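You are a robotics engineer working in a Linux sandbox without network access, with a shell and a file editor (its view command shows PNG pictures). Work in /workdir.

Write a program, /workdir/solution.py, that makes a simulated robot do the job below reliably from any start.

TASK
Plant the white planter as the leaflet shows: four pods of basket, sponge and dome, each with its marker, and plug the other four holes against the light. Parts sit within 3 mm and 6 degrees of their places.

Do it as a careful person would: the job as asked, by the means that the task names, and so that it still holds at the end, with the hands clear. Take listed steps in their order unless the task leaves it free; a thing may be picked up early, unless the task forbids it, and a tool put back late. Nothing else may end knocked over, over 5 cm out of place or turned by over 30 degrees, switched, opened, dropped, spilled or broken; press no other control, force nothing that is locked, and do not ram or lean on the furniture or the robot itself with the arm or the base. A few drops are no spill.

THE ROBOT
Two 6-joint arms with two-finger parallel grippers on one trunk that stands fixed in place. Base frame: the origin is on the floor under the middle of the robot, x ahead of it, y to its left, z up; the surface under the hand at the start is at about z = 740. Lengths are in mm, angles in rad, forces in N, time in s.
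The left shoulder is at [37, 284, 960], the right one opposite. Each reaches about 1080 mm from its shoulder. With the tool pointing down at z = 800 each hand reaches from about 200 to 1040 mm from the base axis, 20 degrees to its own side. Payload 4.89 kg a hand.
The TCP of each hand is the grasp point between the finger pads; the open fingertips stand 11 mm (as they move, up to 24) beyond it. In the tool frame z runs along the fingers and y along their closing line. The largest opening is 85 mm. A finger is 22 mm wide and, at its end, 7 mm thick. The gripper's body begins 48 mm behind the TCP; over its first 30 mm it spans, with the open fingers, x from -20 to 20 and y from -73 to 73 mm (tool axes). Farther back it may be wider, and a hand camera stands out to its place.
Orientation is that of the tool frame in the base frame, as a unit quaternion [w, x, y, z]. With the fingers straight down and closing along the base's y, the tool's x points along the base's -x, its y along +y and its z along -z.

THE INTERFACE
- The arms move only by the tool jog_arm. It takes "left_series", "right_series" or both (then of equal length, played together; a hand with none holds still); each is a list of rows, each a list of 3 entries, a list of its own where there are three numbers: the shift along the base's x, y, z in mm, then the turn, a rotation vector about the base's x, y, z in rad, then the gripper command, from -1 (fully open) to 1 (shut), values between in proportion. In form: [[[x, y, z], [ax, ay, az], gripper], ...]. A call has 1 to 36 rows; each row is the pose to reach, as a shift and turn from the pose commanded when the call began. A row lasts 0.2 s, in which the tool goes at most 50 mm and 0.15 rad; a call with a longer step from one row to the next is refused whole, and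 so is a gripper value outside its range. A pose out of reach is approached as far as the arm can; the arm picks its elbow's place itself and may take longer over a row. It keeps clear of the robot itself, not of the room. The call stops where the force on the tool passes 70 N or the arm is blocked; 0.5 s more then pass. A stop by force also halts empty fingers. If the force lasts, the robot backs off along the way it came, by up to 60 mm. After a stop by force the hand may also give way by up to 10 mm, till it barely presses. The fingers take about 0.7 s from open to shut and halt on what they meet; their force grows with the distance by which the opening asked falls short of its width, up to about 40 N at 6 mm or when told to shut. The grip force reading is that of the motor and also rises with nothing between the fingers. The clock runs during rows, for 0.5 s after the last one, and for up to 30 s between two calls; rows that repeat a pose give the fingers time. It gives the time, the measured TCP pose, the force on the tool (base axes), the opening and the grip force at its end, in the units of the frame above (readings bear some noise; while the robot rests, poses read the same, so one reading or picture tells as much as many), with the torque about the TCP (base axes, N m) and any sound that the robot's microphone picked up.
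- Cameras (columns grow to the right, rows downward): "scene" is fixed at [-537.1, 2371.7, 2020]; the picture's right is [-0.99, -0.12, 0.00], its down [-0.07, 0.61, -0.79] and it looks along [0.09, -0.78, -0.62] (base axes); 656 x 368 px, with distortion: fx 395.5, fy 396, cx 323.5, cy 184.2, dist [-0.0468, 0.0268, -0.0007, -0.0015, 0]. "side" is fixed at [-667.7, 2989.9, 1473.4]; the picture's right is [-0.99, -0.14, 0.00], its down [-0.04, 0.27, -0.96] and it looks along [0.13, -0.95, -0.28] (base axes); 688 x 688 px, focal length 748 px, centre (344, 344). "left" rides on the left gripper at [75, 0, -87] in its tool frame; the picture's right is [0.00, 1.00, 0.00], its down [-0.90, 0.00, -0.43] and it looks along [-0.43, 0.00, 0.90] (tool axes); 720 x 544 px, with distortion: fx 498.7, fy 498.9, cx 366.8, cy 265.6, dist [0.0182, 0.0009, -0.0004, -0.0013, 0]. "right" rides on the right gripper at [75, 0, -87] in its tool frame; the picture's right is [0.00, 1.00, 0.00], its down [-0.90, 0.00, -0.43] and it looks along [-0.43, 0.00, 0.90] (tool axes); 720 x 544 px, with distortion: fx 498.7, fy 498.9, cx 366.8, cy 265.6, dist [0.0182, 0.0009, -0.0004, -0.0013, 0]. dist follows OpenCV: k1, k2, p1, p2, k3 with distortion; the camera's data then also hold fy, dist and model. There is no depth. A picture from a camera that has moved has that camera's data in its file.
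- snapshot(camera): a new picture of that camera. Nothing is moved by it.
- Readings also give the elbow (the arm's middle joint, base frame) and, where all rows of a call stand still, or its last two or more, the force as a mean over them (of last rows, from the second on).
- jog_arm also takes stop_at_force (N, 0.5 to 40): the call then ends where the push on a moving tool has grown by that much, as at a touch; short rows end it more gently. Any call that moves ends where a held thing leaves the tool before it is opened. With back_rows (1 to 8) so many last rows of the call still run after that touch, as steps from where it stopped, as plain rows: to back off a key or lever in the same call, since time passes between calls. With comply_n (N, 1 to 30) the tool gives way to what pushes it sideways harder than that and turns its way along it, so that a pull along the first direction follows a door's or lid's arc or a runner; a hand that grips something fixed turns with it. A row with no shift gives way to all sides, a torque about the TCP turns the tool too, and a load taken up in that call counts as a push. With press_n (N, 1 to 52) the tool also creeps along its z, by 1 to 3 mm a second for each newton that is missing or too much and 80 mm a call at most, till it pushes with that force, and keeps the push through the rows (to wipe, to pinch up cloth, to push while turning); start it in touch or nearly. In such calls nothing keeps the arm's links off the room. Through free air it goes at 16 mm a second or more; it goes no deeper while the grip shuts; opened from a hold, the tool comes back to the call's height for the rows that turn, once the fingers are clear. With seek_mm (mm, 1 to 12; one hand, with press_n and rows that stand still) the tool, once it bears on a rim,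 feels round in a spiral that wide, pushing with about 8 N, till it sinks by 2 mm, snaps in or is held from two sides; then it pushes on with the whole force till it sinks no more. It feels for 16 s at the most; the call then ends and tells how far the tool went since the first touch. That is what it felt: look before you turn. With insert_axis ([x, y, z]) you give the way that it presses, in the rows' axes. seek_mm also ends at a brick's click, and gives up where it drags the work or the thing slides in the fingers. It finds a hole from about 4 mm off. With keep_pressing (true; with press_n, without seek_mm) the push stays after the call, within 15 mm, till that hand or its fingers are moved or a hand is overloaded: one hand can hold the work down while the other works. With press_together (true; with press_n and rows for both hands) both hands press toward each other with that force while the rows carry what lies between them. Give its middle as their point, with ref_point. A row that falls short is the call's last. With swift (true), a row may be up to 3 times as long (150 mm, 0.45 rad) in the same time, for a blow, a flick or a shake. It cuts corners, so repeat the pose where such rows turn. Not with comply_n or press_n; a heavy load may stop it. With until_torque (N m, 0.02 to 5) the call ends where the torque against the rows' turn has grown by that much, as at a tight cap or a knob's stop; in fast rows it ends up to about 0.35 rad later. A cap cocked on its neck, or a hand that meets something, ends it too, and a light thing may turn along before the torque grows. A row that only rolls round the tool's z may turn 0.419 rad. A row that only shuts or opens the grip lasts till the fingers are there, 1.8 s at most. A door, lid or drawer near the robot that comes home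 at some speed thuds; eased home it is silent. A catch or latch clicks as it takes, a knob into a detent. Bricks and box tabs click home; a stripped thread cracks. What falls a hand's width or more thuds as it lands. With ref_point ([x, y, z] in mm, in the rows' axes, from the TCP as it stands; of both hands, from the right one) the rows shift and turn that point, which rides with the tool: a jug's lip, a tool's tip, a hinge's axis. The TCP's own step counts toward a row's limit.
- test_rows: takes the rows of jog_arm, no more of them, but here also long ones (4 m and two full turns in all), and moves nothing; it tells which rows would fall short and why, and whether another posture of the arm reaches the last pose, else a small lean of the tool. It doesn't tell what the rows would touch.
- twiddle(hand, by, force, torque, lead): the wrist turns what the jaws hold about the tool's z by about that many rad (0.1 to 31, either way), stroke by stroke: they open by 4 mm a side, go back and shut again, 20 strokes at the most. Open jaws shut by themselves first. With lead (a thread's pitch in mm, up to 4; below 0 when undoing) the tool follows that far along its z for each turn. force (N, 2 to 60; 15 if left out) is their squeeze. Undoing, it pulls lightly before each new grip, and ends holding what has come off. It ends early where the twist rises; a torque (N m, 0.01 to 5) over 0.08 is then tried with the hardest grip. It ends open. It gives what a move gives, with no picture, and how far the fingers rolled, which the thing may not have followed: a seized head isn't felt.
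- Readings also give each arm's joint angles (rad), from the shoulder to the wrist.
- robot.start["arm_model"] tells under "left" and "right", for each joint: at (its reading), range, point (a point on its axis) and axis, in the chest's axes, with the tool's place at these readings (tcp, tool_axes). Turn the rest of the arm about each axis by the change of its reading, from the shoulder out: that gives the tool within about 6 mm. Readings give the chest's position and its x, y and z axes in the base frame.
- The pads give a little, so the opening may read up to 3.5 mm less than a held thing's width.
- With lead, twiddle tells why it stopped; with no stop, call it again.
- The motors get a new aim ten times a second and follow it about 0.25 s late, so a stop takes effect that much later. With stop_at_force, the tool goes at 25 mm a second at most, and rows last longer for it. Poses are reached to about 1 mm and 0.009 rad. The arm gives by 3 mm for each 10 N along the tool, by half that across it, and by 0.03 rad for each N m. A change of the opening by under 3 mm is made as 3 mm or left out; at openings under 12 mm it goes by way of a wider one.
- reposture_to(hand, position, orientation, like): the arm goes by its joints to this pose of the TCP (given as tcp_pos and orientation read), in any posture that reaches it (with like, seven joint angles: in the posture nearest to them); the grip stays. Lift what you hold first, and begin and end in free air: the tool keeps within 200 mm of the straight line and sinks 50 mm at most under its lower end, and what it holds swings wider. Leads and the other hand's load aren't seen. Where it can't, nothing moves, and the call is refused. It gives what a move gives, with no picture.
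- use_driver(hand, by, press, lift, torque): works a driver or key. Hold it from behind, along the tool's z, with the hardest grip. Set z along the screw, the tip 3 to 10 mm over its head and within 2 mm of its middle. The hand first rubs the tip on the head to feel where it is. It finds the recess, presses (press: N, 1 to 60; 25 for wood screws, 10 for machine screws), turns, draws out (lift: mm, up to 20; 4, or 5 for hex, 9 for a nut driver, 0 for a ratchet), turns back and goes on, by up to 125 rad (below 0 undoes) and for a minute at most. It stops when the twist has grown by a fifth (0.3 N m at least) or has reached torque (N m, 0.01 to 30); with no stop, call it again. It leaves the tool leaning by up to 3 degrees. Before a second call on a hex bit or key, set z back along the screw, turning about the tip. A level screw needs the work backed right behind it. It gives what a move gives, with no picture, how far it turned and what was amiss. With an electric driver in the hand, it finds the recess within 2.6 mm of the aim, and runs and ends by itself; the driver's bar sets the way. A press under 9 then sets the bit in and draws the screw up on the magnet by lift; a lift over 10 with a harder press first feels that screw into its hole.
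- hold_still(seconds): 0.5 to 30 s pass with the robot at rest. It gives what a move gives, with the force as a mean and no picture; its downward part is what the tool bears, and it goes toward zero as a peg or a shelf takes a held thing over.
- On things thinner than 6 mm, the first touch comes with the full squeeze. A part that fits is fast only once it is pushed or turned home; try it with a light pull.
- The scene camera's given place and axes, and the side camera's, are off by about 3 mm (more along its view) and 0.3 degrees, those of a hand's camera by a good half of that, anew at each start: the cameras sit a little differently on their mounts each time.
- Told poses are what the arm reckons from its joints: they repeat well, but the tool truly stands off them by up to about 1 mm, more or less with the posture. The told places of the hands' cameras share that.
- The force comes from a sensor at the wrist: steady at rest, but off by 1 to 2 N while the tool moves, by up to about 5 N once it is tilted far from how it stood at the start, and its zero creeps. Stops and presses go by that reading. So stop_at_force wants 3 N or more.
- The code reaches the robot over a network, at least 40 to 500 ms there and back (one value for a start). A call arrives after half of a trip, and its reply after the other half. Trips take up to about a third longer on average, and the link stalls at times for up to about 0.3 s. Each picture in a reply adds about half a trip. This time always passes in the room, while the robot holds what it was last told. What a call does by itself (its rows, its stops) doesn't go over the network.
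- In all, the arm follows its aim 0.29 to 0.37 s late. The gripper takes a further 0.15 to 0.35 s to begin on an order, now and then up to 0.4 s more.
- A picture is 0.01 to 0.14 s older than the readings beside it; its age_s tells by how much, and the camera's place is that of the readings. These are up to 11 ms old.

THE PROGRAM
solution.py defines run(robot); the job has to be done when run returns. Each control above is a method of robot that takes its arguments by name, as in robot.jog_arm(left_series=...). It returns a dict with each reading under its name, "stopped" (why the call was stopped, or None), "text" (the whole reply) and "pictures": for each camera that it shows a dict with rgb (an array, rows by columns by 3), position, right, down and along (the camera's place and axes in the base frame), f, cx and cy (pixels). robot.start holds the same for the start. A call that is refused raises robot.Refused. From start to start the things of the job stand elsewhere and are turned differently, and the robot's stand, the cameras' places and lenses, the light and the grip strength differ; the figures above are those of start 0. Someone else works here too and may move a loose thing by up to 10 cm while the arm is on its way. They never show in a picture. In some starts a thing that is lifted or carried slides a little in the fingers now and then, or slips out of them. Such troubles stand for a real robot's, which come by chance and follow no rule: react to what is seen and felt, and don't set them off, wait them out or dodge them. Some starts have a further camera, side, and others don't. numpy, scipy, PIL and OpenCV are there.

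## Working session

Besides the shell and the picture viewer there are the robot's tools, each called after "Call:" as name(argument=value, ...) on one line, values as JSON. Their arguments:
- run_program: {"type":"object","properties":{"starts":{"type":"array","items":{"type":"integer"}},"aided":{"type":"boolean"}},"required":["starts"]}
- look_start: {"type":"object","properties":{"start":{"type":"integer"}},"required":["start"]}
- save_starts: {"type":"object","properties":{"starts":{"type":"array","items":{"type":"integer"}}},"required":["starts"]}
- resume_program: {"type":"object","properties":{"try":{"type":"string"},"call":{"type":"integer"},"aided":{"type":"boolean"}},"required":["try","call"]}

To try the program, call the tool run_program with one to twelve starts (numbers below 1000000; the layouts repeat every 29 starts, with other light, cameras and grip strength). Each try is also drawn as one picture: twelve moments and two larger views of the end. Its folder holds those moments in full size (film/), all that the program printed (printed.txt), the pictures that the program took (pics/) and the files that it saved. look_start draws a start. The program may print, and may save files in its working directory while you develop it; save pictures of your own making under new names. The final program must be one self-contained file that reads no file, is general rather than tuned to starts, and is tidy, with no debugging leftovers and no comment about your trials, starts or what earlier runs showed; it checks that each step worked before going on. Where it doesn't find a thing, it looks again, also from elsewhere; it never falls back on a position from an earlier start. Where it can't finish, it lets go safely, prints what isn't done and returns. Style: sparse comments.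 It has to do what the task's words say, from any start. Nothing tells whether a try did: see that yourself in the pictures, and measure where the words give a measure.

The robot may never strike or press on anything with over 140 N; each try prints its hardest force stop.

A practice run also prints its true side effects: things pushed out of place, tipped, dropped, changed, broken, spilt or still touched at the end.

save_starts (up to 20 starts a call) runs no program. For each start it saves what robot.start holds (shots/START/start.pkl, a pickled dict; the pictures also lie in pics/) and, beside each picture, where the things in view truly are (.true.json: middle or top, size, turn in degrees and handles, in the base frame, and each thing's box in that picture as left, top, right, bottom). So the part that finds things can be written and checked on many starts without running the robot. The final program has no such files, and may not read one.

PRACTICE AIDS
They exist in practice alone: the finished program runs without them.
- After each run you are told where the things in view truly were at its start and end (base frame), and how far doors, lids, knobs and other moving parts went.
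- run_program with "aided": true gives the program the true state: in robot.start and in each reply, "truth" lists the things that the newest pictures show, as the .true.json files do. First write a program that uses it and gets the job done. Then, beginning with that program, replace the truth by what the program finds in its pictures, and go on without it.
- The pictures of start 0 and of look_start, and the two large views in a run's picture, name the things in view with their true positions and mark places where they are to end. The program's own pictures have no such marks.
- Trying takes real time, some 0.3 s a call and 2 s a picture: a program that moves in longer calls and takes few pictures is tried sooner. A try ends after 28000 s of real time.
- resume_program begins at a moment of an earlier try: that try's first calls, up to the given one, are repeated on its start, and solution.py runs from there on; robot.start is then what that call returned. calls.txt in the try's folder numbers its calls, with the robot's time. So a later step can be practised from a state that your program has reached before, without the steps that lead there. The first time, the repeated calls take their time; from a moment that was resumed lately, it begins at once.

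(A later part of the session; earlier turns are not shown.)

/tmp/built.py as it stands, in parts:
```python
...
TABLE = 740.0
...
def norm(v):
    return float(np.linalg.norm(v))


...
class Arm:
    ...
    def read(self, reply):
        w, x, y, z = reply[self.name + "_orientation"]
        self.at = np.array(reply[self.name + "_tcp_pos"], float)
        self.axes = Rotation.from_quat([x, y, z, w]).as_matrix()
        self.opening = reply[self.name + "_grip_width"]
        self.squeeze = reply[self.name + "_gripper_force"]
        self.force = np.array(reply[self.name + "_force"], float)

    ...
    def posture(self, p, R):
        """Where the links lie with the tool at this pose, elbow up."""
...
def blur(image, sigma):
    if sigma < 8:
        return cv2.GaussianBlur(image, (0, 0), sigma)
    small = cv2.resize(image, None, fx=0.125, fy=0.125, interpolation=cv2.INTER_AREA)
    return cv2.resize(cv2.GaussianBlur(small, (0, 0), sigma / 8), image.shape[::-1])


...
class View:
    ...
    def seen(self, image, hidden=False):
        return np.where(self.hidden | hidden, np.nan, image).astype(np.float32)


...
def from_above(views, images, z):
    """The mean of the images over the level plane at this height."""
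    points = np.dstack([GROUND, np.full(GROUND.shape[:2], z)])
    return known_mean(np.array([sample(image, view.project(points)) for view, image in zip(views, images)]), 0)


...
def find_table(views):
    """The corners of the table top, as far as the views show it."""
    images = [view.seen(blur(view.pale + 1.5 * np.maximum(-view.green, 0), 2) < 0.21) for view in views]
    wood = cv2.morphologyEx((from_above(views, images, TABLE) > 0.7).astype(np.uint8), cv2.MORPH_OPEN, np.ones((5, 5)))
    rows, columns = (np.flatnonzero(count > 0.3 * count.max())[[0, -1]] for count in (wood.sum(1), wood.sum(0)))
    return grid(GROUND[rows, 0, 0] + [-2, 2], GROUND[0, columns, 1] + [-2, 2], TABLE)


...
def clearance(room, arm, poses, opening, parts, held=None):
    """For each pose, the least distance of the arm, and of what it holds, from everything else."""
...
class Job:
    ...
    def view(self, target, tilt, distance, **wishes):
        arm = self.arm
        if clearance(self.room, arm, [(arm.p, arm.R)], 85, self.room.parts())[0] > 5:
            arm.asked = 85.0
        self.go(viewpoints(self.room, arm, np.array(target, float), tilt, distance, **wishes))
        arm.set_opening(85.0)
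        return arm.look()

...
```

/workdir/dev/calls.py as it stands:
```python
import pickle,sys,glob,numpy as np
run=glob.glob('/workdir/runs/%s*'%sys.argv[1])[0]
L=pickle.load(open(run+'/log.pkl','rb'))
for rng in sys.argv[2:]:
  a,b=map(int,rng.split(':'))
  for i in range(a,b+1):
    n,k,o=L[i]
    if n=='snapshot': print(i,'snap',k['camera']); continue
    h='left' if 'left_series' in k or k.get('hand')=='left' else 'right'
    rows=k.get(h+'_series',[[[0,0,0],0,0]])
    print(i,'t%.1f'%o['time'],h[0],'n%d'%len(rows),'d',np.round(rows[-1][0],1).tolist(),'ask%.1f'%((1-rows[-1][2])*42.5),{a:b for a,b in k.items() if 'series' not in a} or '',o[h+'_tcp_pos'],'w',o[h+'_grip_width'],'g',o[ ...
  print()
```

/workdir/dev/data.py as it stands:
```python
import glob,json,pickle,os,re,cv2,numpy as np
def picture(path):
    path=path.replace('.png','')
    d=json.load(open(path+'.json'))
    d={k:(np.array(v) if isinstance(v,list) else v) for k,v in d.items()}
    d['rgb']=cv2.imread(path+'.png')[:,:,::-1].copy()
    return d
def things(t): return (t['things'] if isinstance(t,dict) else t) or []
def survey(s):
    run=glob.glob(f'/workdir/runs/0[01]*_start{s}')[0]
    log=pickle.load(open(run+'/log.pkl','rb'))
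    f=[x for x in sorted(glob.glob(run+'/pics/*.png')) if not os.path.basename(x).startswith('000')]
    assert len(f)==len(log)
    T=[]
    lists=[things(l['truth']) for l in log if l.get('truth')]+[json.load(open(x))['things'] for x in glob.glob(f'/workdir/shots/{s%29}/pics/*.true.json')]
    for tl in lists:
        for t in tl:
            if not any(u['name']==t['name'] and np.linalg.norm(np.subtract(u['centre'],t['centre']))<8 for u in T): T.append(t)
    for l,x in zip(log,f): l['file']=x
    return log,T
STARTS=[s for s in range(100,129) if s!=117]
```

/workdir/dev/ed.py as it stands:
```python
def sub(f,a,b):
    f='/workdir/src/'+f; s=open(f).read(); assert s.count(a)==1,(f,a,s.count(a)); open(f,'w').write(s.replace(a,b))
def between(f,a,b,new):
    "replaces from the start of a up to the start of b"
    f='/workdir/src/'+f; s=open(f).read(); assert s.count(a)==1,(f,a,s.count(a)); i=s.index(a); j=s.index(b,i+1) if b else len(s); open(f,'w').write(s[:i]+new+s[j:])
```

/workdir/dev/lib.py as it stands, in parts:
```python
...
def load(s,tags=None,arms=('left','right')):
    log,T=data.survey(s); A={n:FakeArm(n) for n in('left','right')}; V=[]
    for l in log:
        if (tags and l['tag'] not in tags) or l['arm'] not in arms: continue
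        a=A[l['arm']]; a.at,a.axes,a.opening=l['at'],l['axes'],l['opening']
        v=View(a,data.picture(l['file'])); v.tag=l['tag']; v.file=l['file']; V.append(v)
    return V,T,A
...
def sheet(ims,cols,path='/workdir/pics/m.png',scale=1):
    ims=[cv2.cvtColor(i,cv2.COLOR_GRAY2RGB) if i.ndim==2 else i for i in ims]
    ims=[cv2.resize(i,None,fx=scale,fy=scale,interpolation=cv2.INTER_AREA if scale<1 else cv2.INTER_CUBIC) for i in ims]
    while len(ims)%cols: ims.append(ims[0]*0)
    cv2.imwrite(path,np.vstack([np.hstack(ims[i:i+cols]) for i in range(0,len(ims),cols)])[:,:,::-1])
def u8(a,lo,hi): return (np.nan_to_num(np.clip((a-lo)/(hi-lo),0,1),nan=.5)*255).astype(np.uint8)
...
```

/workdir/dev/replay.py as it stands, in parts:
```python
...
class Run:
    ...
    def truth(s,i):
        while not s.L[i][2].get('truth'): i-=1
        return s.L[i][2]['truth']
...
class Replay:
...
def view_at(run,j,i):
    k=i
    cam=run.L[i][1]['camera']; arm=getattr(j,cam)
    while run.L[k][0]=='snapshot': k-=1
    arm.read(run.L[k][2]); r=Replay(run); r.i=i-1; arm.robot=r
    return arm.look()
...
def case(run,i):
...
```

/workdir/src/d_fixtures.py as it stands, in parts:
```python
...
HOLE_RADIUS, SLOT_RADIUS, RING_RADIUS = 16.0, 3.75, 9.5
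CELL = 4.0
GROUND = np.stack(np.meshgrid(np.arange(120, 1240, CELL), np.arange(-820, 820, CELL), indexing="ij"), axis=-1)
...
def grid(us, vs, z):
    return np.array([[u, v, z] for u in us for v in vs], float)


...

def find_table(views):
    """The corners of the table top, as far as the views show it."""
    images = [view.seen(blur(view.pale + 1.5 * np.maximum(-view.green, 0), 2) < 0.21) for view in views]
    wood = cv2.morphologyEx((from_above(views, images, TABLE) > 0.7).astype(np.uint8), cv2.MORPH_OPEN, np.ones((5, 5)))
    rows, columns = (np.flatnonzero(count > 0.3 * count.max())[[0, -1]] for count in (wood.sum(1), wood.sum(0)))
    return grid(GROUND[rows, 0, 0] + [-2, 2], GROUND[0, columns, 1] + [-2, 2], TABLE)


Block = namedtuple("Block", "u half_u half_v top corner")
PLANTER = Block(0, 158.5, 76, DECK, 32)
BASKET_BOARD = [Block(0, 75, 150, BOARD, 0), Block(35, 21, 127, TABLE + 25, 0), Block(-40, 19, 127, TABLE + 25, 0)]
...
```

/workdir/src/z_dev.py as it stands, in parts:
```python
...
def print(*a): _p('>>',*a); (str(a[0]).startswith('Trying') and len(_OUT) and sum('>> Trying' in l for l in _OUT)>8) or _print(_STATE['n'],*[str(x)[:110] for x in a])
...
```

```bash
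cd /workdir; python dev/calls.py 028_start105 1103:1112 | cut -c1-700; python dev/sum.py 028_start107 | cut -c1-190 | head -150
```

```text
1103 t2584.0 r n11 d [0.0, 0.0, 55.0] ask32.8  [466.9, -176.4, 829.8] w 33.2 g 1.2 F [-0.6, 0.4, -0.6]  
1104 t2586.7 r n8 d [-80.0, 80.0, 33.9] ask32.8  [386.8, -96.5, 863.3] w 33.2 g 1.0 F [-0.3, 0.7, 0.2]  
1105 snap right
1106 t2591.2 r n16 d [181.0, 219.1, 26.1] ask32.8  [568.0, 122.9, 891.0] w 34.0 g 3.0 F [-0.1, 0.5, 4.0]  
1107 snap right
1108 t2593.6 r n6 d [0.1, -0.0, -19.4] ask32.8  [569.7, 123.9, 881.6] w 35.9 g 12.3 F [0.2, -0.4, 23.0]  
1109 t2598.9 r n21 d [-76.9, -373.9, -72.1] ask32.8  [491.1, -251.4, 797.8] w 34.4 g 6.9 F [-1.3, 0.4, 0.1]  
1110 t2600.5 r n3 d [1.7, 1.4, 11.7] ask32.8  [493.1, -250.5, 809.6] w 34.4 g 7.2 F [-0.1, 0.8, -0.5]  
1111 t2603.4 r n10 d [-0.3, 0.5, -26.1] ask32.8 {'stop_at_force': 4} [492.5, -249.9, 783.6] w 34.4 g 6.7 F [-0.9, 0.2, 0.3]  
1112 t2605.3 r n2 d [0.0, 0.0, 0.0] ask48.4  [492.5, -249.9, 783.6] w 48.7 g 0.0 F [-0.4, 0.2, 0.1]  

== 028_start107
[50 115] CHAOS drop basket [383.  10. 913.]
[59 134] look_around left [383.  10. 913.] NEW bask(392,41 t0 m0.44)
[68 156] >> Trying again: the basket is no longer where it was
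   (1 looks, nothing new)
[84 194] >> Trying again: the basket is no longer where it was
   (1 looks, nothing new)
[102 234] CHAOS drop basket [505. 162. 845.]
[111 251] look_around left [505. 162. 845.] NEW bask(506,131 t79 m0.08)
[140 307] deck [-0.06  0.06 -0.05] 53
[142 310]    stopped: the force on the tool changed by as much
[143 312] >> Trying again: the basket did not go into its hole
[157 342] look_around left [618. 201. 773.] NEW bask(422,400 t0 m0.00)
[187 402] deck [-0.15 -0.04 -0.  ] 48
[189 405]    stopped: the force on the tool changed by as much
[190 406] >> Trying again: the basket did not go into its hole
   (1 looks, nothing new)
[269 590] plan c4.5 w41.5 open56 tool tilt 40 lean 40 twist -63 site 0 4.3s
[275 604]    stopped: the force on the tool changed by as much
[275 604] >> Trying again: the fingers met something on the way to the basket
[283 618] look_around left [622. 126. 758.] NEW bask(621,125 t77 m0.15)
[314 679] deck [ 0.07  0.16 -0.01] 55
[316 682]    stopped: the force on the tool changed by as much
[317 684] >> Trying again: the basket did not go into its hole
   (1 looks, nothing new)
[337 728] plan c5.0 w41.5 open56 tool tilt 40 lean 40 twist -62 site 0 4.2s
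[343 742]    stopped: the force on the tool changed by as much
[343 742] >> Trying again: the fingers met something on the way to the basket
   (1 looks, nothing new)
[381 813] deck [ 0.39  0.04 -0.07] 50
[383 816]    stopped: the force on the tool changed by as much
[384 817] >> Trying again: the basket did not go into its hole
   (1 looks, nothing new)
[405 866] examine basket [621.5, 126.1, 756.3] t79 az-89 m0.13  | true d[0.5, 2.1, 1.3] t77 y-34
[405 866] plan c4.2 w41.5 open56 tool tilt 41 lean 40 twist -118 site 0 2.9s
[409 877] >> Trying again: the arm stopped: fell short
   (1 looks, nothing new)
[433 934] held [-0. -0.  0.] rot0.0 | true-prior(tool) [-0.6, 0.3, -0.4] t1/0
[435 939] deck [ 0.12 -0.16 -0.04] 37
[436 941] >> Trying again: the arm stopped: fell short
[437 946] >> Trying again: the arm stopped: fell short
[451 974] look_around left [422. 400. 764.] NEW bask(397,399 t0 m0.00)
[481 1032] deck [ 0.19  0.06 -0.04] 46
[483 1036]    stopped: the force on the tool changed by as much
[484 1037] >> Trying again: the basket did not go into its hole
   (1 looks, nothing new)
[528 1128] deck [-0.07 -0.13  0.01] 40
[530 1132]    stopped: the force on the tool changed by as much
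[531 1133] >> Trying again: the basket did not go into its hole
[553 1186] CHAOS drop sponge [477.  28. 881.]
[565 1209] look_around left [477.  28. 881.] NEW spon(466,64 t0 m0.32)
[575 1237] examine sponge [465.7, 64.9, 851.0] t0 az0 m0.40  | true d[0.7, -0.1, 0.0] t0 y-42
[609 1312] CHAOS drop dome [471.   0. 891.]
   (1 looks, nothing new)
[656 1415] CHAOS drop plug [568. -99. 865.]
[664 1431] look_around right [ 568. -100.  865.] NEW plug(567,-99 t6 m0.12)
[688 1496] CHAOS drop plug [505. -61. 884.]
[696 1512] look_around right [506. -60. 884.] NEW plug(441,-31 t28 m0.10)
[705 1544] examine plug [441.2, -31.6, 849.0] t29 az-127 m0.12 
[705 1544] plan c1.5 w3 open24 tool tilt 29 lean 0 twist -32 site 5 0.2s
[709 1557] >> Trying again: the plug is no longer where it was
[716 1570] look_around right [441. -31. 848.] NEW dome(573,-286 t0 m0.06)
[722 1585] examine plug [442.2, -29.8, 845.8] t146 az56 m0.04 
[722 1585] plan c14.0 w39.5 open54 tool tilt 17 lean 130 twist 24 site None 0.1s
[725 1590] >> Trying again: the plug is no longer where it was
   (1 looks, nothing new)
[778 1708] examine plug [440.2, -32.2, 848.7] t32 az-126 m0.12 
[778 1708] plan c1.3 w3 open24 tool tilt 32 lean 0 twist 14 site 2 0.2s
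[781 1715] >> Trying again: the plug is no longer where it was
[788 1729] look_around left [442. -30. 846.] NEW bask(373,27 t70 m0.41)
[795 1747] examine plug [442.5, -30.0, 845.9] t150 az53 m0.09 
[795 1747] plan c13.7 w39.5 open54 tool tilt 9 lean 150 twist -146 site None 4.2s
[798 1760] >> Trying again: the plug is no longer where it was
[805 1779] examine plug [440.1, -32.3, 848.6] t32 az-126 m0.11 
[805 1779] plan c-0.3 w3 open24 tool tilt 32 lean 0 twist 12 site 2 0.2s
[808 1786] >> Trying again: the plug is no longer where it was
[815 1803] examine plug [442.3, -30.0, 845.8] t150 az51 m0.10 
[815 1803] plan c14.0 w39.5 open54 tool tilt 11 lean 160 twist -153 site None 0.2s
[818 1812] >> Trying again: the plug is no longer where it was
[826 1832] examine plug [440.3, -32.2, 848.8] t31 az-125 m0.12 
[826 1832] plan c6.6 w3 open24 tool tilt 33 lean 10 twist 18 site 2 0.2s
[829 1839] >> Trying again: the plug is no longer where it was
[836 1856] examine plug [442.4, -29.9, 845.9] t149 az53 m0.09 
[836 1856] plan c14.2 w39.5 open54 tool tilt 29 lean 120 twist 16 site None 0.2s
[839 1863] >> Trying again: the plug is no longer where it was
[846 1880] examine plug [440.2, -32.1, 848.6] t32 az-125 m0.12 
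[846 1880] plan c2.3 w3 open24 tool tilt 32 lean 0 twist 13 site 2 0.1s
[849 1887] >> Trying again: the plug is no longer where it was
[856 1904] examine plug [442.5, -30.2, 846.0] t150 az53 m0.09 
[856 1904] plan c15.4 w39.5 open54 tool tilt 50 lean 100 twist 10 site None 0.3s
[859 1912] >> Trying again: the plug is no longer where it was
[866 1929] examine plug [440.3, -32.4, 848.8] t32 az-125 m0.11 
[866 1929] plan c2.2 w3 open24 tool tilt 32 lean 0 twist 14 site 2 0.2s
[869 1937] >> Trying again: the plug is no longer where it was
[876 1953] examine plug [442.7, -29.9, 845.8] t150 az53 m0.10 
[876 1953] plan c11.4 w39.5 open54 tool tilt 10 lean 140 twist 21 site None 0.2s
[879 1960] >> Trying again: the plug is no longer where it was
[886 1977] examine plug [440.1, -32.2, 848.7] t32 az-126 m0.12 
[886 1977] plan c2.1 w3 open24 tool tilt 34 lean 10 twist -162 site 2 0.2s
[891 1990] >> Trying again: the plug is no longer where it was
[896 2002] in_place plug 6 True 0.8  | true d[0.3, 0.1, 0.5] t0 y148
[901 2022]    stopped: the arm was blocked (forearm on someth
[901 2022] >> Trying again: the arm stopped: the arm was blocked (forearm on something outside); the commanded pose is now the measured one
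[902 2024]    stopped: the arm was blocked (forearm on somethi
[902 2024] >> Trying again: the arm stopped: the arm was blocked (forearm on something outside); the commanded pose is now the measured one
[903 2025]    stopped: the arm was blocked (forearm on somethi
[903 2025] >> Trying again: the arm stopped: the arm was blocked (forearm on something outside); the commanded pose is now the measured one
[904 2027]    stopped: the arm was blocked (forearm on somethi
[904 2027] >> Trying again: the arm stopped: the arm was blocked (forearm on something outside); the commanded pose is now the measured one
[905 2029]    stopped: the arm was blocked (forearm on somethi
[905 2029] >> Trying again: the arm stopped: the arm was blocked (forearm on something outside); the commanded pose is now the measured one
[906 2031]    stopped: the arm was blocked (forearm on somethi
[906 2031] >> Trying again: the arm stopped: the arm was blocked (forearm on something outside); the commanded pose is now the measured one
[907 2032]    stopped: the arm was blocked (forearm on somethi
[907 2032] >> Trying again: the arm stopped: the arm was blocked (forearm on something outside); the commanded pose is now the measured one
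[908 2034]    stopped: the arm was blocked (forearm on somethi
[908 2034] >> Trying again: the arm stopped: the arm was blocked (forearm on something outside); the commanded pose is now the measured one
[909 2036]    stopped: the arm was blocked (forearm on somethi
[909 2036] >> Trying again: the arm stopped: the arm was blocked (forearm on something outside); the commanded pose is now the measured one
[910 2038]    stopped: the arm was blocked (forearm on somethi
[910 2038] >> Trying again: the arm stopped: the arm was blocked (forearm on something outside); the commanded pose is now the measured one
[911 2040]    stopped: the arm was blocked (forearm on somethi
[911 2040] >> Trying again: the arm stopped: the arm was blocked (forearm on something outside); the commanded pose is now the measured one
[912 2042]    stopped: the arm was blocked (forearm on somethi
[912 2042] >> Trying again: the arm stopped: the arm was blocked (forearm on something outside); the commanded pose is now the measured one
[966 2155] CHAOS drop mint marker [628. -61. 900.]
[974 2171] look_around right [628. -61. 900.] NEW mint(732,116 t94 m0.48)
[985 2200] examine mint m [732.1, 115.5, 744.6] t94 az146 m0.34 
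[997 2228] deck [-0.44 -0.86 -0.07] 37
[999 2233] release mint m [627.5, -61.9, 845.8] t0 az-6 m0.00 F [0.2, -0.7, 1.0] w4.8
[1011 2263] >> Trying again: the mint marker is no longer where it was
[1017 2277] look_around right [628. -62. 847.] NEW mint(630,-60 t0 m0.57)
[1026 2302] >> Trying again: the mint marker is no longer where it was
   (52 looks, nothing new)
[1431 3216] in_place dill marker 3 False 0.57  | true d[0.3, 1.2, 0.0] t0 y-31
[1435 3223] in_place dill marker 3 False 0.66  | true d[0.3, 1.2, 0.0] t0 y-31
[1441 3235] look_around right [504.  13. 832.] NEW dill(503,12 t0 m0.49)
[1447 3252] examine plug [442.2, -29.9, 845.7] t148 az58 m0.04 
[1447 3252] plan c11.5 w39.5 open54 tool tilt 8 lean 150 twist -142 site None 1.7s
[1451 3264] >> Trying again: the plug is no longer where it was
   (1 looks, nothing new)
[1468 3309] examine plug [440.2, -32.6, 848.5] t31 az-125 m0.17 
[1468 3309] plan c1.4 w3 open24 tool tilt 31 lean 0 twist 14 site 2 0.2s
[1472 3322] >> Trying again: the plug is no longer where it was
   (1 looks, nothing new)
[1486 3355] examine plug [442.5, -30.1, 845.9] t150 az52 m0.10 
[1486 3355] plan c13.0 w39.5 open54 tool tilt 1 lean 150 twist -157 site None 0.3s
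[1489 3363] >> Trying again: the plug is no longer where it was
   (1 looks, nothing new)
[1504 3400] examine plug [440.3, -32.4, 848.7] t32 az-126 m0.12 
```

```bash
cd /workdir; cat dev/pics.py dev/calls.py; python dev/calls.py 028_start107 896:903 | cut -c1-250;  python dev/pics.py 028_start107 3 0.62 54,57,140,273,703,895
```

```text
import cv2,glob,sys,numpy as np
# pics.py run cols scale calls(comma) [x0 y0 x1 y1]; calls = call numbers of snapshots (nth snapshot matched through log)
import pickle
run=glob.glob(f'/workdir/runs/{sys.argv[1]}*')[0]; cols=int(sys.argv[2]); sc=float(sys.argv[3])
F=sorted([x for x in glob.glob(run+'/pics/*.png') if not x.split('/')[-1].startswith('000')],key=lambda x:int(x.split('/')[-1].split('_')[0]))
L=pickle.load(open(run+'/log.pkl','rb')); N=dict(zip([i for i,l in enumerate(L) if l[0]=='snapshot'],F))
box=[int(v) for v in sys.argv[5:9]] if len(sys.argv)>5 else [0,0,720,544]
im=[]
for c in sys.argv[4].split(','):
    x=N[max(n for n in N if n<=int(c))]
    a=cv2.imread(x)[box[1]:box[3],box[0]:box[2]]
    a=cv2.resize(a,None,fx=sc,fy=sc,interpolation=cv2.INTER_AREA if sc<1 else cv2.INTER_CUBIC)
    cv2.putText(a,c,(3,13),0,.45,(0,255,0),1); im.append(a)
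while len(im)%cols: im.append(im[0]*0)
cv2.imwrite('/workdir/pics/m.png',np.vstack([np.hstack(im[i:i+cols]) for i in range(0,len(im),cols)]))
import pickle,sys,glob,numpy as np
run=glob.glob('/workdir/runs/%s*'%sys.argv[1])[0]
L=pickle.load(open(run+'/log.pkl','rb'))
for rng in sys.argv[2:]:
  a,b=map(int,rng.split(':'))
  for i in range(a,b+1):
    n,k,o=L[i]
    if n=='snapshot': print(i,'snap',k['camera']); continue
    h='left' if 'left_series' in k or k.get('hand')=='left' else 'right'
    rows=k.get(h+'_series',[[[0,0,0],0,0]])
    print(i,'t%.1f'%o['time'],h[0],'n%d'%len(rows),'d',np.round(rows[-1][0],1).tolist(),'ask%.1f'%((1-rows[-1][2])*42.5),{a:b for a,b in k.items() if 'series' not in a} or '',o[h+'_tcp_pos'],'w',o[h+'_grip_width'],'g',o[h+'_gripper_force'],'F',o[h+'_force'],(o['stopped'] or '')[:75],o['text'].partition('heard:')[2].partition('\n')[0])
  print()
896 snap left
897 t2007.5 l n20 d [2.5, 513.8, 77.4] ask85.0  [419.9, 419.8, 1120.1] w 84.8 g 0.0 F [-0.6, -0.3, 0.7]  
898 t2012.2 r n19 d [-32.9, 20.1, -229.2] ask85.0  [387.2, -399.5, 890.8] w 85.2 g 0.1 F [0.7, -1.0, -0.6]  
899 snap right
900 t2018.6 r n26 d [0.2, -47.9, 19.3] ask85.0  [387.5, -447.8, 910.1] w 85.2 g 0.0 F [0.6, -0.5, 0.4]  
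901 t2021.5 r n15 d [0.1, -21.9, -19.3] ask85.0  [387.0, -466.8, 909.8] w 85.2 g 0.0 F [1.3, -0.1, 1.0] stopped in row 12 (right hand): the arm was blocked (forearm on something o 
902 t2023.6 r n4 d [0.4, -2.6, -19.1] ask85.0  [387.4, -455.0, 905.1] w 85.2 g 0.0 F [0.8, -1.3, 1.0] stopped in row 3 (right hand): the arm was blocked (forearm on something ou 
903 t2025.0 r n4 d [0.0, -14.4, -14.4] ask85.0  [387.5, -462.4, 897.7] w 85.2 g 0.0 F [1.2, -0.1, 1.5] stopped in row 3 (right hand): the arm was blocked (forearm on something ou 
```

View /workdir/pics/m.png

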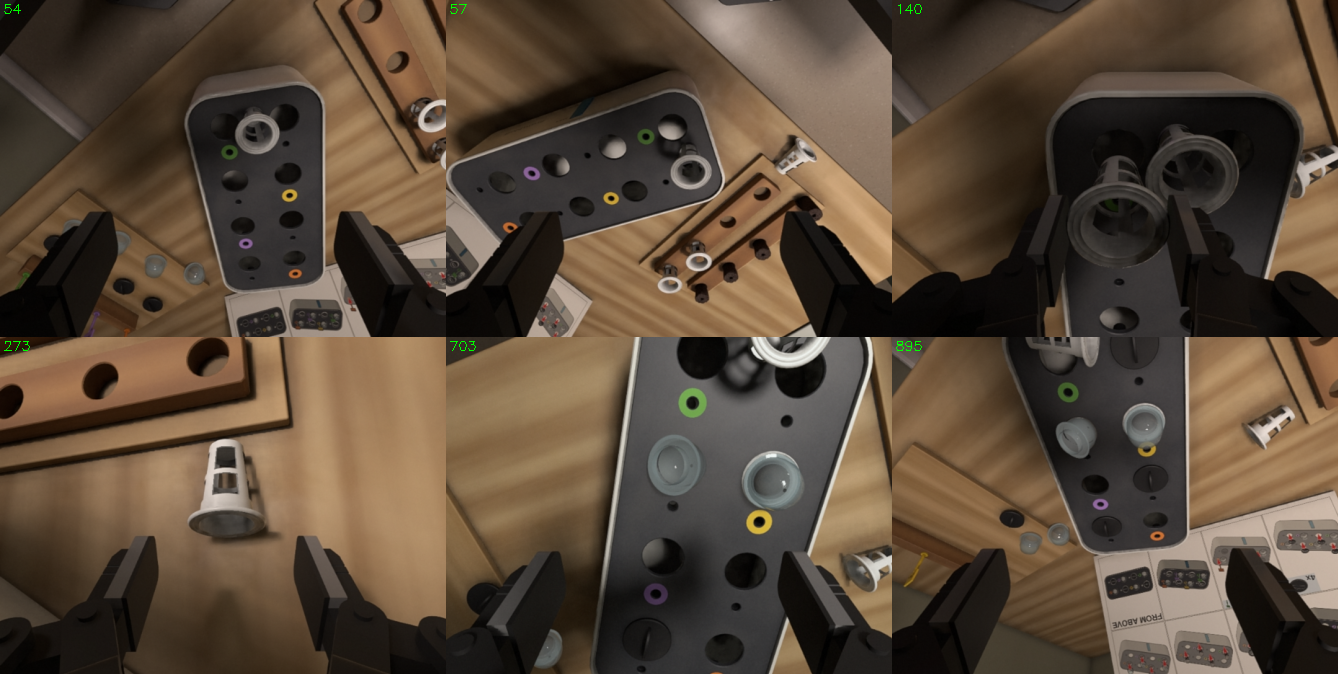

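```bash
cd /workdir; ls runs; grep -l . runs/*/dev.txt | wc -l; grep -h -c "took" runs/0[0-2]*/dev.txt | tr '\n' ' '; echo; for f in runs/*/dev.txt; do case $f in *028_*) continue;; esac; grep -H -A3 "slipped" $f | grep -E "slipped|look_around" | cut -c1-130; done
```

```text
002_start1
004_start0
005_start0
006_start0
007_start0
008_start0
009_start100
009_start101
010_start102
010_start103
010_start104
010_start105
010_start106
010_start107
010_start108
010_start109
010_start110
010_start111
010_start112
010_start113
011_start114
011_start115
011_start116
011_start117
011_start118
011_start119
011_start120
011_start121
011_start122
011_start123
011_start124
011_start125
012_start126
012_start127
012_start128
013_start0
014_start0
015_start0
015_start1
016_start0
016_start2
016_start6
017_start2
017_start6
018_start2
019_start1
019_start2
020_start1
021_start1
021_start6
022_start0
022_start1
023_start0
024_start0
025_start1
026_start104
026_start119
027_start103
027_start105
027_start106
027_start107
027_start111
027_start114
027_start120
027_start124
028_start105
028_start107
12
25 23 0 0 0 0 0 0 0 0 49 25 
runs/026_start104/dev.txt:[514 1163] >> Trying again: the plug slipped out of the fingers
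runs/026_start104/dev.txt-[520 1174] look_around right [ 575. -236.  845.] 7s basi(594,-384 t0 m0.21) dill(666,-389 t0 m0.30) thym
runs/026_start119/dev.txt:[483 1171] >> Trying again: the dill marker slipped out of the fingers
runs/026_start119/dev.txt-[489 1184] look_around right [ 672. -304.  949.] 8s thym(745,-383 t0 m0.16) mint(790,154 t115 m0.41)
runs/026_start119/dev.txt-[495 1199] look_around right [ 588. -282.  740.] 8s thym(745,-383 t0 m0.16) mint(790,154 t115 m0.41)
runs/026_start119/dev.txt-[501 1214] look_around right [ 778. -282.  740.] 8s thym(745,-383 t0 m0.16) mint(790,154 t115 m0.41) dil
```

```bash
cd /workdir; cat > dev/t30.py <<'E'
from replay import *
run=Run('028_start107'); j,arm,v=case(run,899)
print(j.room.table, j.room.leaflet)
for i in (898,900,901,902,903):
    o=run.L[i][2]; arm.read(o); P=arm.posture(arm.at,arm.axes)
    print(i,o['right_elbow'],np.round(o['right_joint angles'],2),P.joints.round().tolist(),clearance(j.room,arm,[(arm.at,arm.axes)],85,[]).round(1))
print(run.L[901][2]['text'][:600])
E
cd dev; python t30.py; cat lib.py | head -40
```

```text
[[ 302. -738.  740.]
 [ 302.  554.  740.]
 [1102. -738.  740.]
 [1102.  554.  740.]] [ 840.68729501  -69.43636026 -104.83123435]
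898 [-6.0, -411.2, 1379.9] [-0.02 -0.16  0.    2.53  2.47  2.02  1.35] [[368.0, -293.0, 1107.0], [269.0, -291.0, 1098.0], [266.0, -425.0, 1098.0], [130.0, -422.0, 1239.0], [-6.0, -418.0, 1380.0]] [32.]
900 [-52.2, -323.1, 1358.0] [-0.67 -0.36  0.    2.48  2.08  1.38 -1.17] [[367.0, -492.0, 1147.0], [289.0, -430.0, 1152.0], [206.0, -535.0, 1152.0], [75.0, -432.0, 1255.0], [-56.0, -329.0, 1359.0]] [32.]
901 [-8.9, -332.0, 1369.9] [-0.85 -0.27  0.    2.41  1.87  1.23 -2.19] [[367.0, -566.0, 1130.0], [304.0, -494.0, 1157.0], [203.0, -583.0, 1157.0], [95.0, -459.0, 1263.0], [-14.0, -336.0, 1370.0]] [32.]
902 [-11.9, -332.1, 1370.0] [-0.82 -0.27  0.    2.43  1.89  1.22 -2.2 ] [[368.0, -556.0, 1124.0], [303.0, -485.0, 1151.0], [205.0, -576.0, 1151.0], [94.0, -457.0, 1261.0], [-16.0, -337.0, 1370.0]] [32.]
903 [-2.3, -340.1, 1373.1] [-0.85 -0.24  0.    2.43  1.91  1.22 -2.26] [[369.0, -566.0, 1116.0], [305.0, -494.0, 1144.0], [205.0, -583.0, 1144.0], [99.0, -464.0, 1259.0], [-6.0, -345.0, 1373.0]] [32.]
time: 2021.5
left_tcp_pos: [419.8, 419.8, 1120.1]
left_orientation: [0.0, -0.003, 1.0, 0.003]
left_force: [-0.5, -0.1, 0.9]
left_torque: [-0.01, -0.08, 0.01]
left_grip_width: 84.8
left_gripper_force: 0.1
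left_joint angles: [-0.377, -0.38, 0.0, 1.934, 1.555, 1.576, -0.372]
left_elbow: [-84.0, 355.0, 1354.9]
right_tcp_pos: [387.0, -466.8, 909.8]
right_orientation: [0.16, -0.589, 0.779, 0.143]
right_force: [1.3, -0.1, 1.0]
right_torque: [-0.04, 0.2, 0.09]
right_grip_width: 85.2
right_gripper_force: 0.0
right_joint angles: [-0.848, -0.267, 0.0, 2.412, 1.873, 1.232, -2.19]
right_elbow: [-8.9, -332.
import sys,glob,types,numpy as np,cv2,time
sys.path.insert(0,'/workdir/dev')
import data
src=''.join(open(f).read()+'\n' for f in sorted(glob.glob('/workdir/src/[a-y]_*.py')))
open('/tmp/built.py','w').write(src)
exec(compile(src,'/tmp/built.py','exec'),globals())
class FakeArm:
    def __init__(s,name): s.name=name; s.mount_error=np.zeros(6); s.wood=None; s.sign=1 if name=='left' else -1
def load(s,tags=None,arms=('left','right')):
    log,T=data.survey(s); A={n:FakeArm(n) for n in('left','right')}; V=[]
    for l in log:
        if (tags and l['tag'] not in tags) or l['arm'] not in arms: continue
        a=A[l['arm']]; a.at,a.axes,a.opening=l['at'],l['axes'],l['opening']
        v=View(a,data.picture(l['file'])); v.tag=l['tag']; v.file=l['file']; V.append(v)
    return V,T,A
def truth(T,name): return [t for t in T if t['name']==name]
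def sheet(ims,cols,path='/workdir/pics/m.png',scale=1):
    ims=[cv2.cvtColor(i,cv2.COLOR_GRAY2RGB) if i.ndim==2 else i for i in ims]
    ims=[cv2.resize(i,None,fx=scale,fy=scale,interpolation=cv2.INTER_AREA if scale<1 else cv2.INTER_CUBIC) for i in ims]
    while len(ims)%cols: ims.append(ims[0]*0)
    cv2.imwrite(path,np.vstack([np.hstack(ims[i:i+cols]) for i in range(0,len(ims),cols)])[:,:,::-1])
def u8(a,lo,hi): return (np.nan_to_num(np.clip((a-lo)/(hi-lo),0,1),nan=.5)*255).astype(np.uint8)
def setup(s):
    V,T,A=load(s); over=[v for v in V if v.tag.startswith('over')]
    pose=find_planter(over)
    cal={n:[v for v in V if v.tag=='cal' and v.arm.name==n] for n in A}
    pose=max((fit_planter(cal['right'],pose+[0,0,f]) for f in(0,180)),key=lambda f:f[1])[0]
    for n in A:
        pose=fit_planter(cal[n],pose,calibrate=True)[0]
    for v in V: v.mount(v.arm.mount_error)
    room=Room(over,pose); [room.find_board([v for v in V if v.tag!="cal" and v.arm.sign==k],k) for k in(1,-1)]; return V,T,A,room
KN={'pod basket':BASKET,'sown peat sponge':SPONGE,'pod dome':DOME,'hole plug':PLUG}
KN.update({m.name:m for m in MARKERS})
def overlay(w,part,size=110,span=110,image=None):
    px=w.project(part.p); sc=size/(span*w.focal[0]/norm(part.p-w.at))
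    M=np.column_stack([np.eye(2),-(px-size/2/sc)])*sc
    i=np.ascontiguousarray(cv2.warpAffine(w.rgb if image is None else cv2.cvtColor(u8(image,0,1),cv2.COLOR_GRAY2RGB),M,(size,size)).clip(0,255).astype(np.uint8))
    k=0;P=(w.project(part.points())@M[:,:2].T+M[:,2])
    for pc in part.pieces:
        cv2.polylines(i,[(cv2.convexHull(P[k:k+len(pc)].astype(np.float32))*16).astype(np.int32)],True,(255,0,0),1,cv2.LINE_AA,4); k+=len(pc)
```

```bash
cd /workdir; cat > dev/t31.py <<'E'
from replay import *
for s in list(range(100,129)):
    try: V,T,A=load(s,('over0','over1'))
    except Exception as e: continue
    t=find_table(V); p=truth(T,'planter') or [x for x in T if 'planter' in x['name']]
    print(s,t.min(0)[:2],t.max(0)[:2],np.round(p[0]['centre']) if p else None)
E
cd dev; python t31.py; cd ..; python dev/pics.py 028_start107 3 0.62 2,4,7,9,899,900
```

```text
100 [ 310. -598.] [1098.  606.] [463. -11. 787.]
101 [ 350. -650.] [1150.  558.] [557. -22. 787.]
102 [ 450. -598.] [1238.  606.] [683.  22. 787.]
103 [ 450. -650.] [1238.  558.] [649. -50. 787.]
104 [ 498. -598.] [1238.  610.] [750. -12. 787.]
105 [ 398. -598.] [1198.  602.] [605.   5. 787.]
106 [ 310. -598.] [1098.  606.] [513.  -7. 787.]
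107 [ 310. -646.] [1102.  554.] [501. -23. 787.]
108 [ 494. -598.] [1238.  606.] [719.   1. 787.]
109 [ 450. -602.] [1238.  602.] [659.  19. 787.]
110 [ 450. -594.] [1238.  606.] [624. -24. 787.]
111 [ 498. -598.] [1238.  610.] [697.   4. 787.]
112 [ 310. -602.] [1102.  606.] [496.  17. 787.]
113 [ 446. -598.] [1238.  602.] [702.  11. 787.]
114 [ 446. -702.] [1238.  506.] [650. -71. 787.]
115 [ 354. -594.] [1154.  606.] [590.  19. 787.]
116 [ 450. -602.] [1238.  602.] [622. -26. 787.]
118 [ 310. -602.] [1098.  610.] [505.  -2. 787.]
119 [ 498. -602.] [1238.  606.] [717. -12. 787.]
120 [ 402. -602.] [1202.  606.] [592.   8. 787.]
121 [ 450. -598.] [1238.  606.] [656. -24. 787.]
122 [ 350. -598.] [1150.  606.] [525.  19. 787.]
123 [ 346. -650.] [1146.  558.] [554. -25. 787.]
124 [ 310. -598.] [1098.  602.] [520.   2. 787.]
125 [ 346. -646.] [1146.  554.] [539. -52. 787.]
126 [ 310. -646.] [1102.  558.] [505. -60. 787.]
127 [ 398. -606.] [1206.  602.] [623.   1. 787.]
128 [ 350. -598.] [1150.  602.] [586.  -8. 787.]
```

View /workdir/pics/m.png

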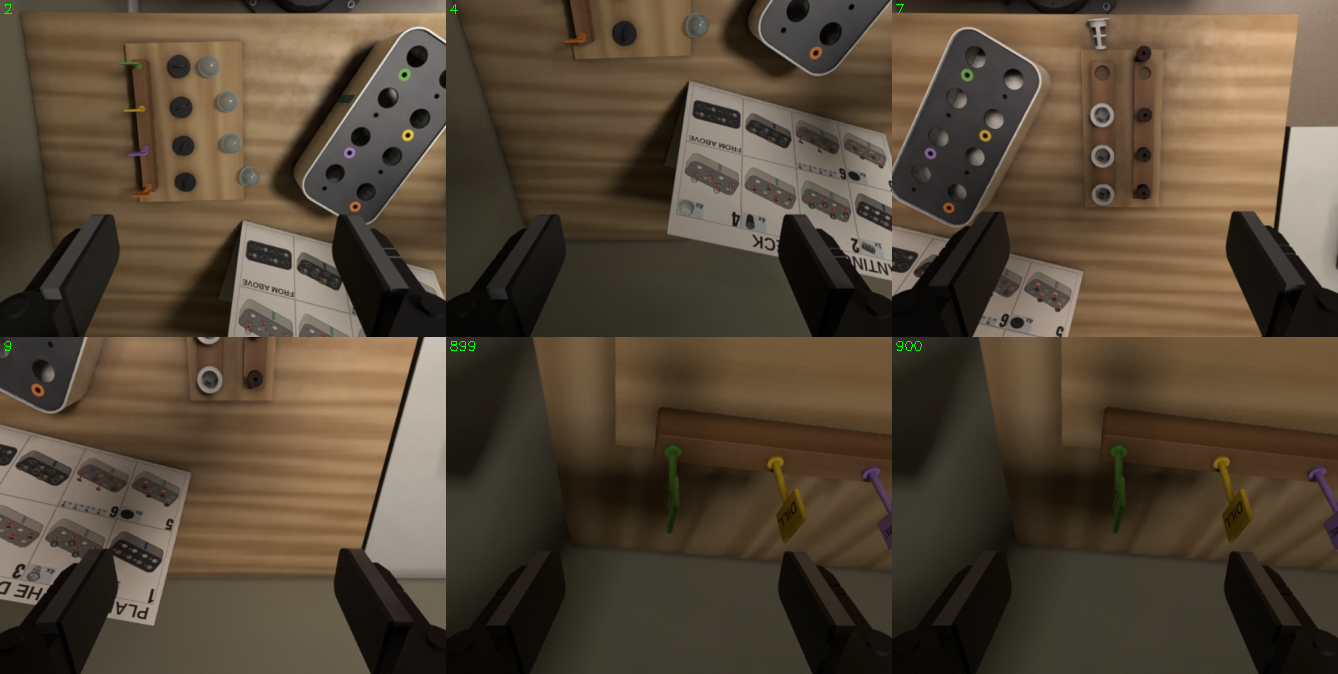

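```bash
cd /workdir; cat > dev/t32.py <<'E'
from replay import *
run=Run('028_start107'); j=Job(Replay(run))
V=[view_at(run,j,i) for i in (2,4,7,9)]
images=[v.seen(blur(v.pale + 1.5 * np.maximum(-v.green, 0), 2) < 0.21) for v in V]
W=from_above(V,images,TABLE)
for v in V[:2]: print([ (round(float(v.pale[y,x]),2),round(float(v.green[y,x]),2),round(float(v.light[y,x]),2)) for x,y in((15,200),(40,330),(100,200),(300,450))])
sheet([u8(W,0,1)]+[cv2.resize(u8(i,0,1),W.shape[::-1]) for i in images[:2]],3)
E
cd dev; python t32.py
```

```text
[(0.3, 0.01, 4.32), (0.21, 0.06, 3.89), (-0.01, 0.01, 4.34), (-0.02, -0.0, 4.24)]
[(0.23, 0.05, 3.86), (0.24, 0.06, 3.86), (0.02, 0.01, 3.94), (0.27, 0.04, 3.93)]
```

View /workdir/pics/m.png

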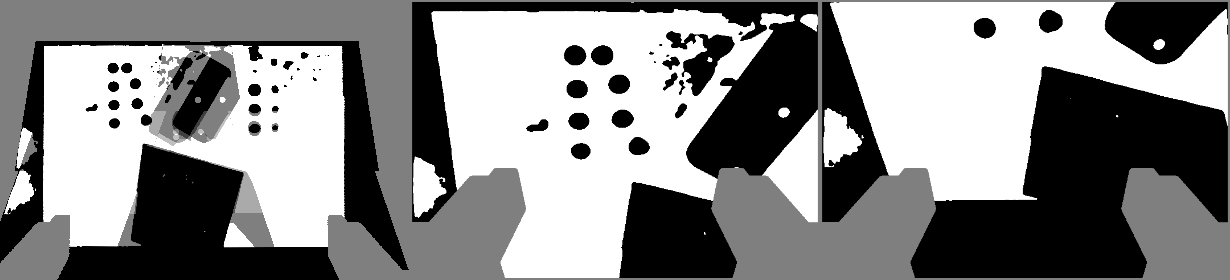

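```bash
cd /workdir/dev; python - <<'E'
from ed import *
between('d_fixtures.py','def find_table','Block = namedtuple','''def find_table(views):
    """The corners of the table top, as far as the views show it; a wall runs along its right end."""
    images = [view.seen(blur(view.pale + 1.5 * abs(view.green), 2) < 0.22) for view in views]
    wood = cv2.morphologyEx((from_above(views, images, TABLE) > 0.7).astype(np.uint8), cv2.MORPH_OPEN, np.ones((5, 5)))
    rows, columns = (np.flatnonzero(count > 0.3 * count.max())[[0, -1]] for count in (wood.sum(1), wood.sum(0)))
    right, left = GROUND[0, columns, 1] + [-2, 2]
    return grid(GROUND[rows, 0, 0] + [-2, 2], [max(right, left - TABLE_LENGTH), left], TABLE)


''')
sub('d_fixtures.py','CELL = 4.0','TABLE_LENGTH, CELL = 1204.0, 4.0')
E
sed -n 1,20p ed.py; python t31.py | awk '{printf "%s %s%s%s %s%s; ", $1,$3,$4,$5,$6,$7}'; echo; cat > t33.py <<'E'
import pickle,glob,numpy as np
for d in sorted(glob.glob('/workdir/runs/0*')):
    if '028_' in d: continue
    try: L=pickle.load(open(d+'/log.pkl','rb'))
    except Exception: continue
    if not isinstance(L[0],tuple): continue
    n=0; ev=[]
    for h in('left','right'):
        t0=None
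        for i,(nm,k,o) in enumerate(L):
            if nm!='jog_arm' or h+'_series' not in k: continue
            rows=k[h+'_series']; ask=(1-rows[-1][2])*42.5; g=o[h+'_gripper_force']; w=o[h+'_grip_width']
            holds=g>.35 and (ask>0 or w>1.2)
            if t0 is None and holds and rows[-1][0][2]>30 and ask<45: t0=(i,o['time']-len(rows)*.2-.5,ask,np.array(o[h+'_tcp_pos'])); n+=1
            elif t0 is not None and not holds:
                if abs(ask-t0[2])<.5: ev.append('c%d(+%d) %.1fs ask%.0f d%.0f rows%d %s'%(i,i-t0[0],o['time']-t0[1],ask,np.linalg.norm(o[h+'_tcp_pos']-t0[3]),len(rows),(o['stopped'] or '')[:18]))
                t0=None
    if n: print(d[14:],n,ev)
E
python t33.py
```

```text
def sub(f,a,b):
    f='/workdir/src/'+f; s=open(f).read(); assert s.count(a)==1,(f,a,s.count(a)); open(f,'w').write(s.replace(a,b))
def between(f,a,b,new):
    "replaces from the start of a up to the start of b"
    f='/workdir/src/'+f; s=open(f).read(); assert s.count(a)==1,(f,a,s.count(a)); i=s.index(a); j=s.index(b,i+1) if b else len(s); open(f,'w').write(s[:i]+new+s[j:])
100 310.-598.][1094. 606.][463.; 101 350.-646.][1146. 558.][557.; 102 450.-594.][1238. 606.][683.; 103 450.-646.][1238. 558.][649.; 104 498.-594.][1238. 610.][750.; 105 398.-598.][1198. 602.][605.; 106 310.-598.][1098. 606.][513.; 107 310.-646.][1102. 554.][501.; 108 494.-598.][1238. 606.][719.; 109 450.-602.][1238. 602.][659.; 110 450.-594.][1238. 606.][624.; 111 498.-598.][1238. 606.][697.; 112 310.-598.][1102. 606.][496.; 113 446.-598.][1238. 602.][702.; 114 446.-698.][1238. 506.][650.; 115 354.-594.][1154. 606.][590.; 116 450.-602.][1238. 602.][622.; 118 310.-598.][1098. 606.][505.; 119 498.-598.][1238. 606.][717.; 120 402.-598.][1202. 606.][592.; 121 450.-598.][1238. 606.][656.; 122 350.-598.][1150.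 606.][525.; 123 346.-646.][1146. 558.][554.; 124 310.-598.][1098. 602.][520.; 125 346.-646.][1146. 554.][539.; 126 310.-646.][1102. 558.][505.; 127 398.-602.][1202. 602.][623.; 128 350.-598.][1150. 602.][586.; 
014_start0 28 ['c887(+3) 8.1s ask0 d256 rows22 stopped in row 10 ']
022_start0 22 ['c352(+2) 8.8s ask0 d51 rows7 stopped in row 7 (']
022_start1 31 ['c199(+2) 8.7s ask20 d73 rows7 stopped in row 7 (']
026_start104 25 ['c514(+1) 5.1s ask0 d51 rows9 stopped in row 8 (']
026_start119 23 ['c483(+4) 13.4s ask0 d129 rows19 stopped in row 6 (']
```

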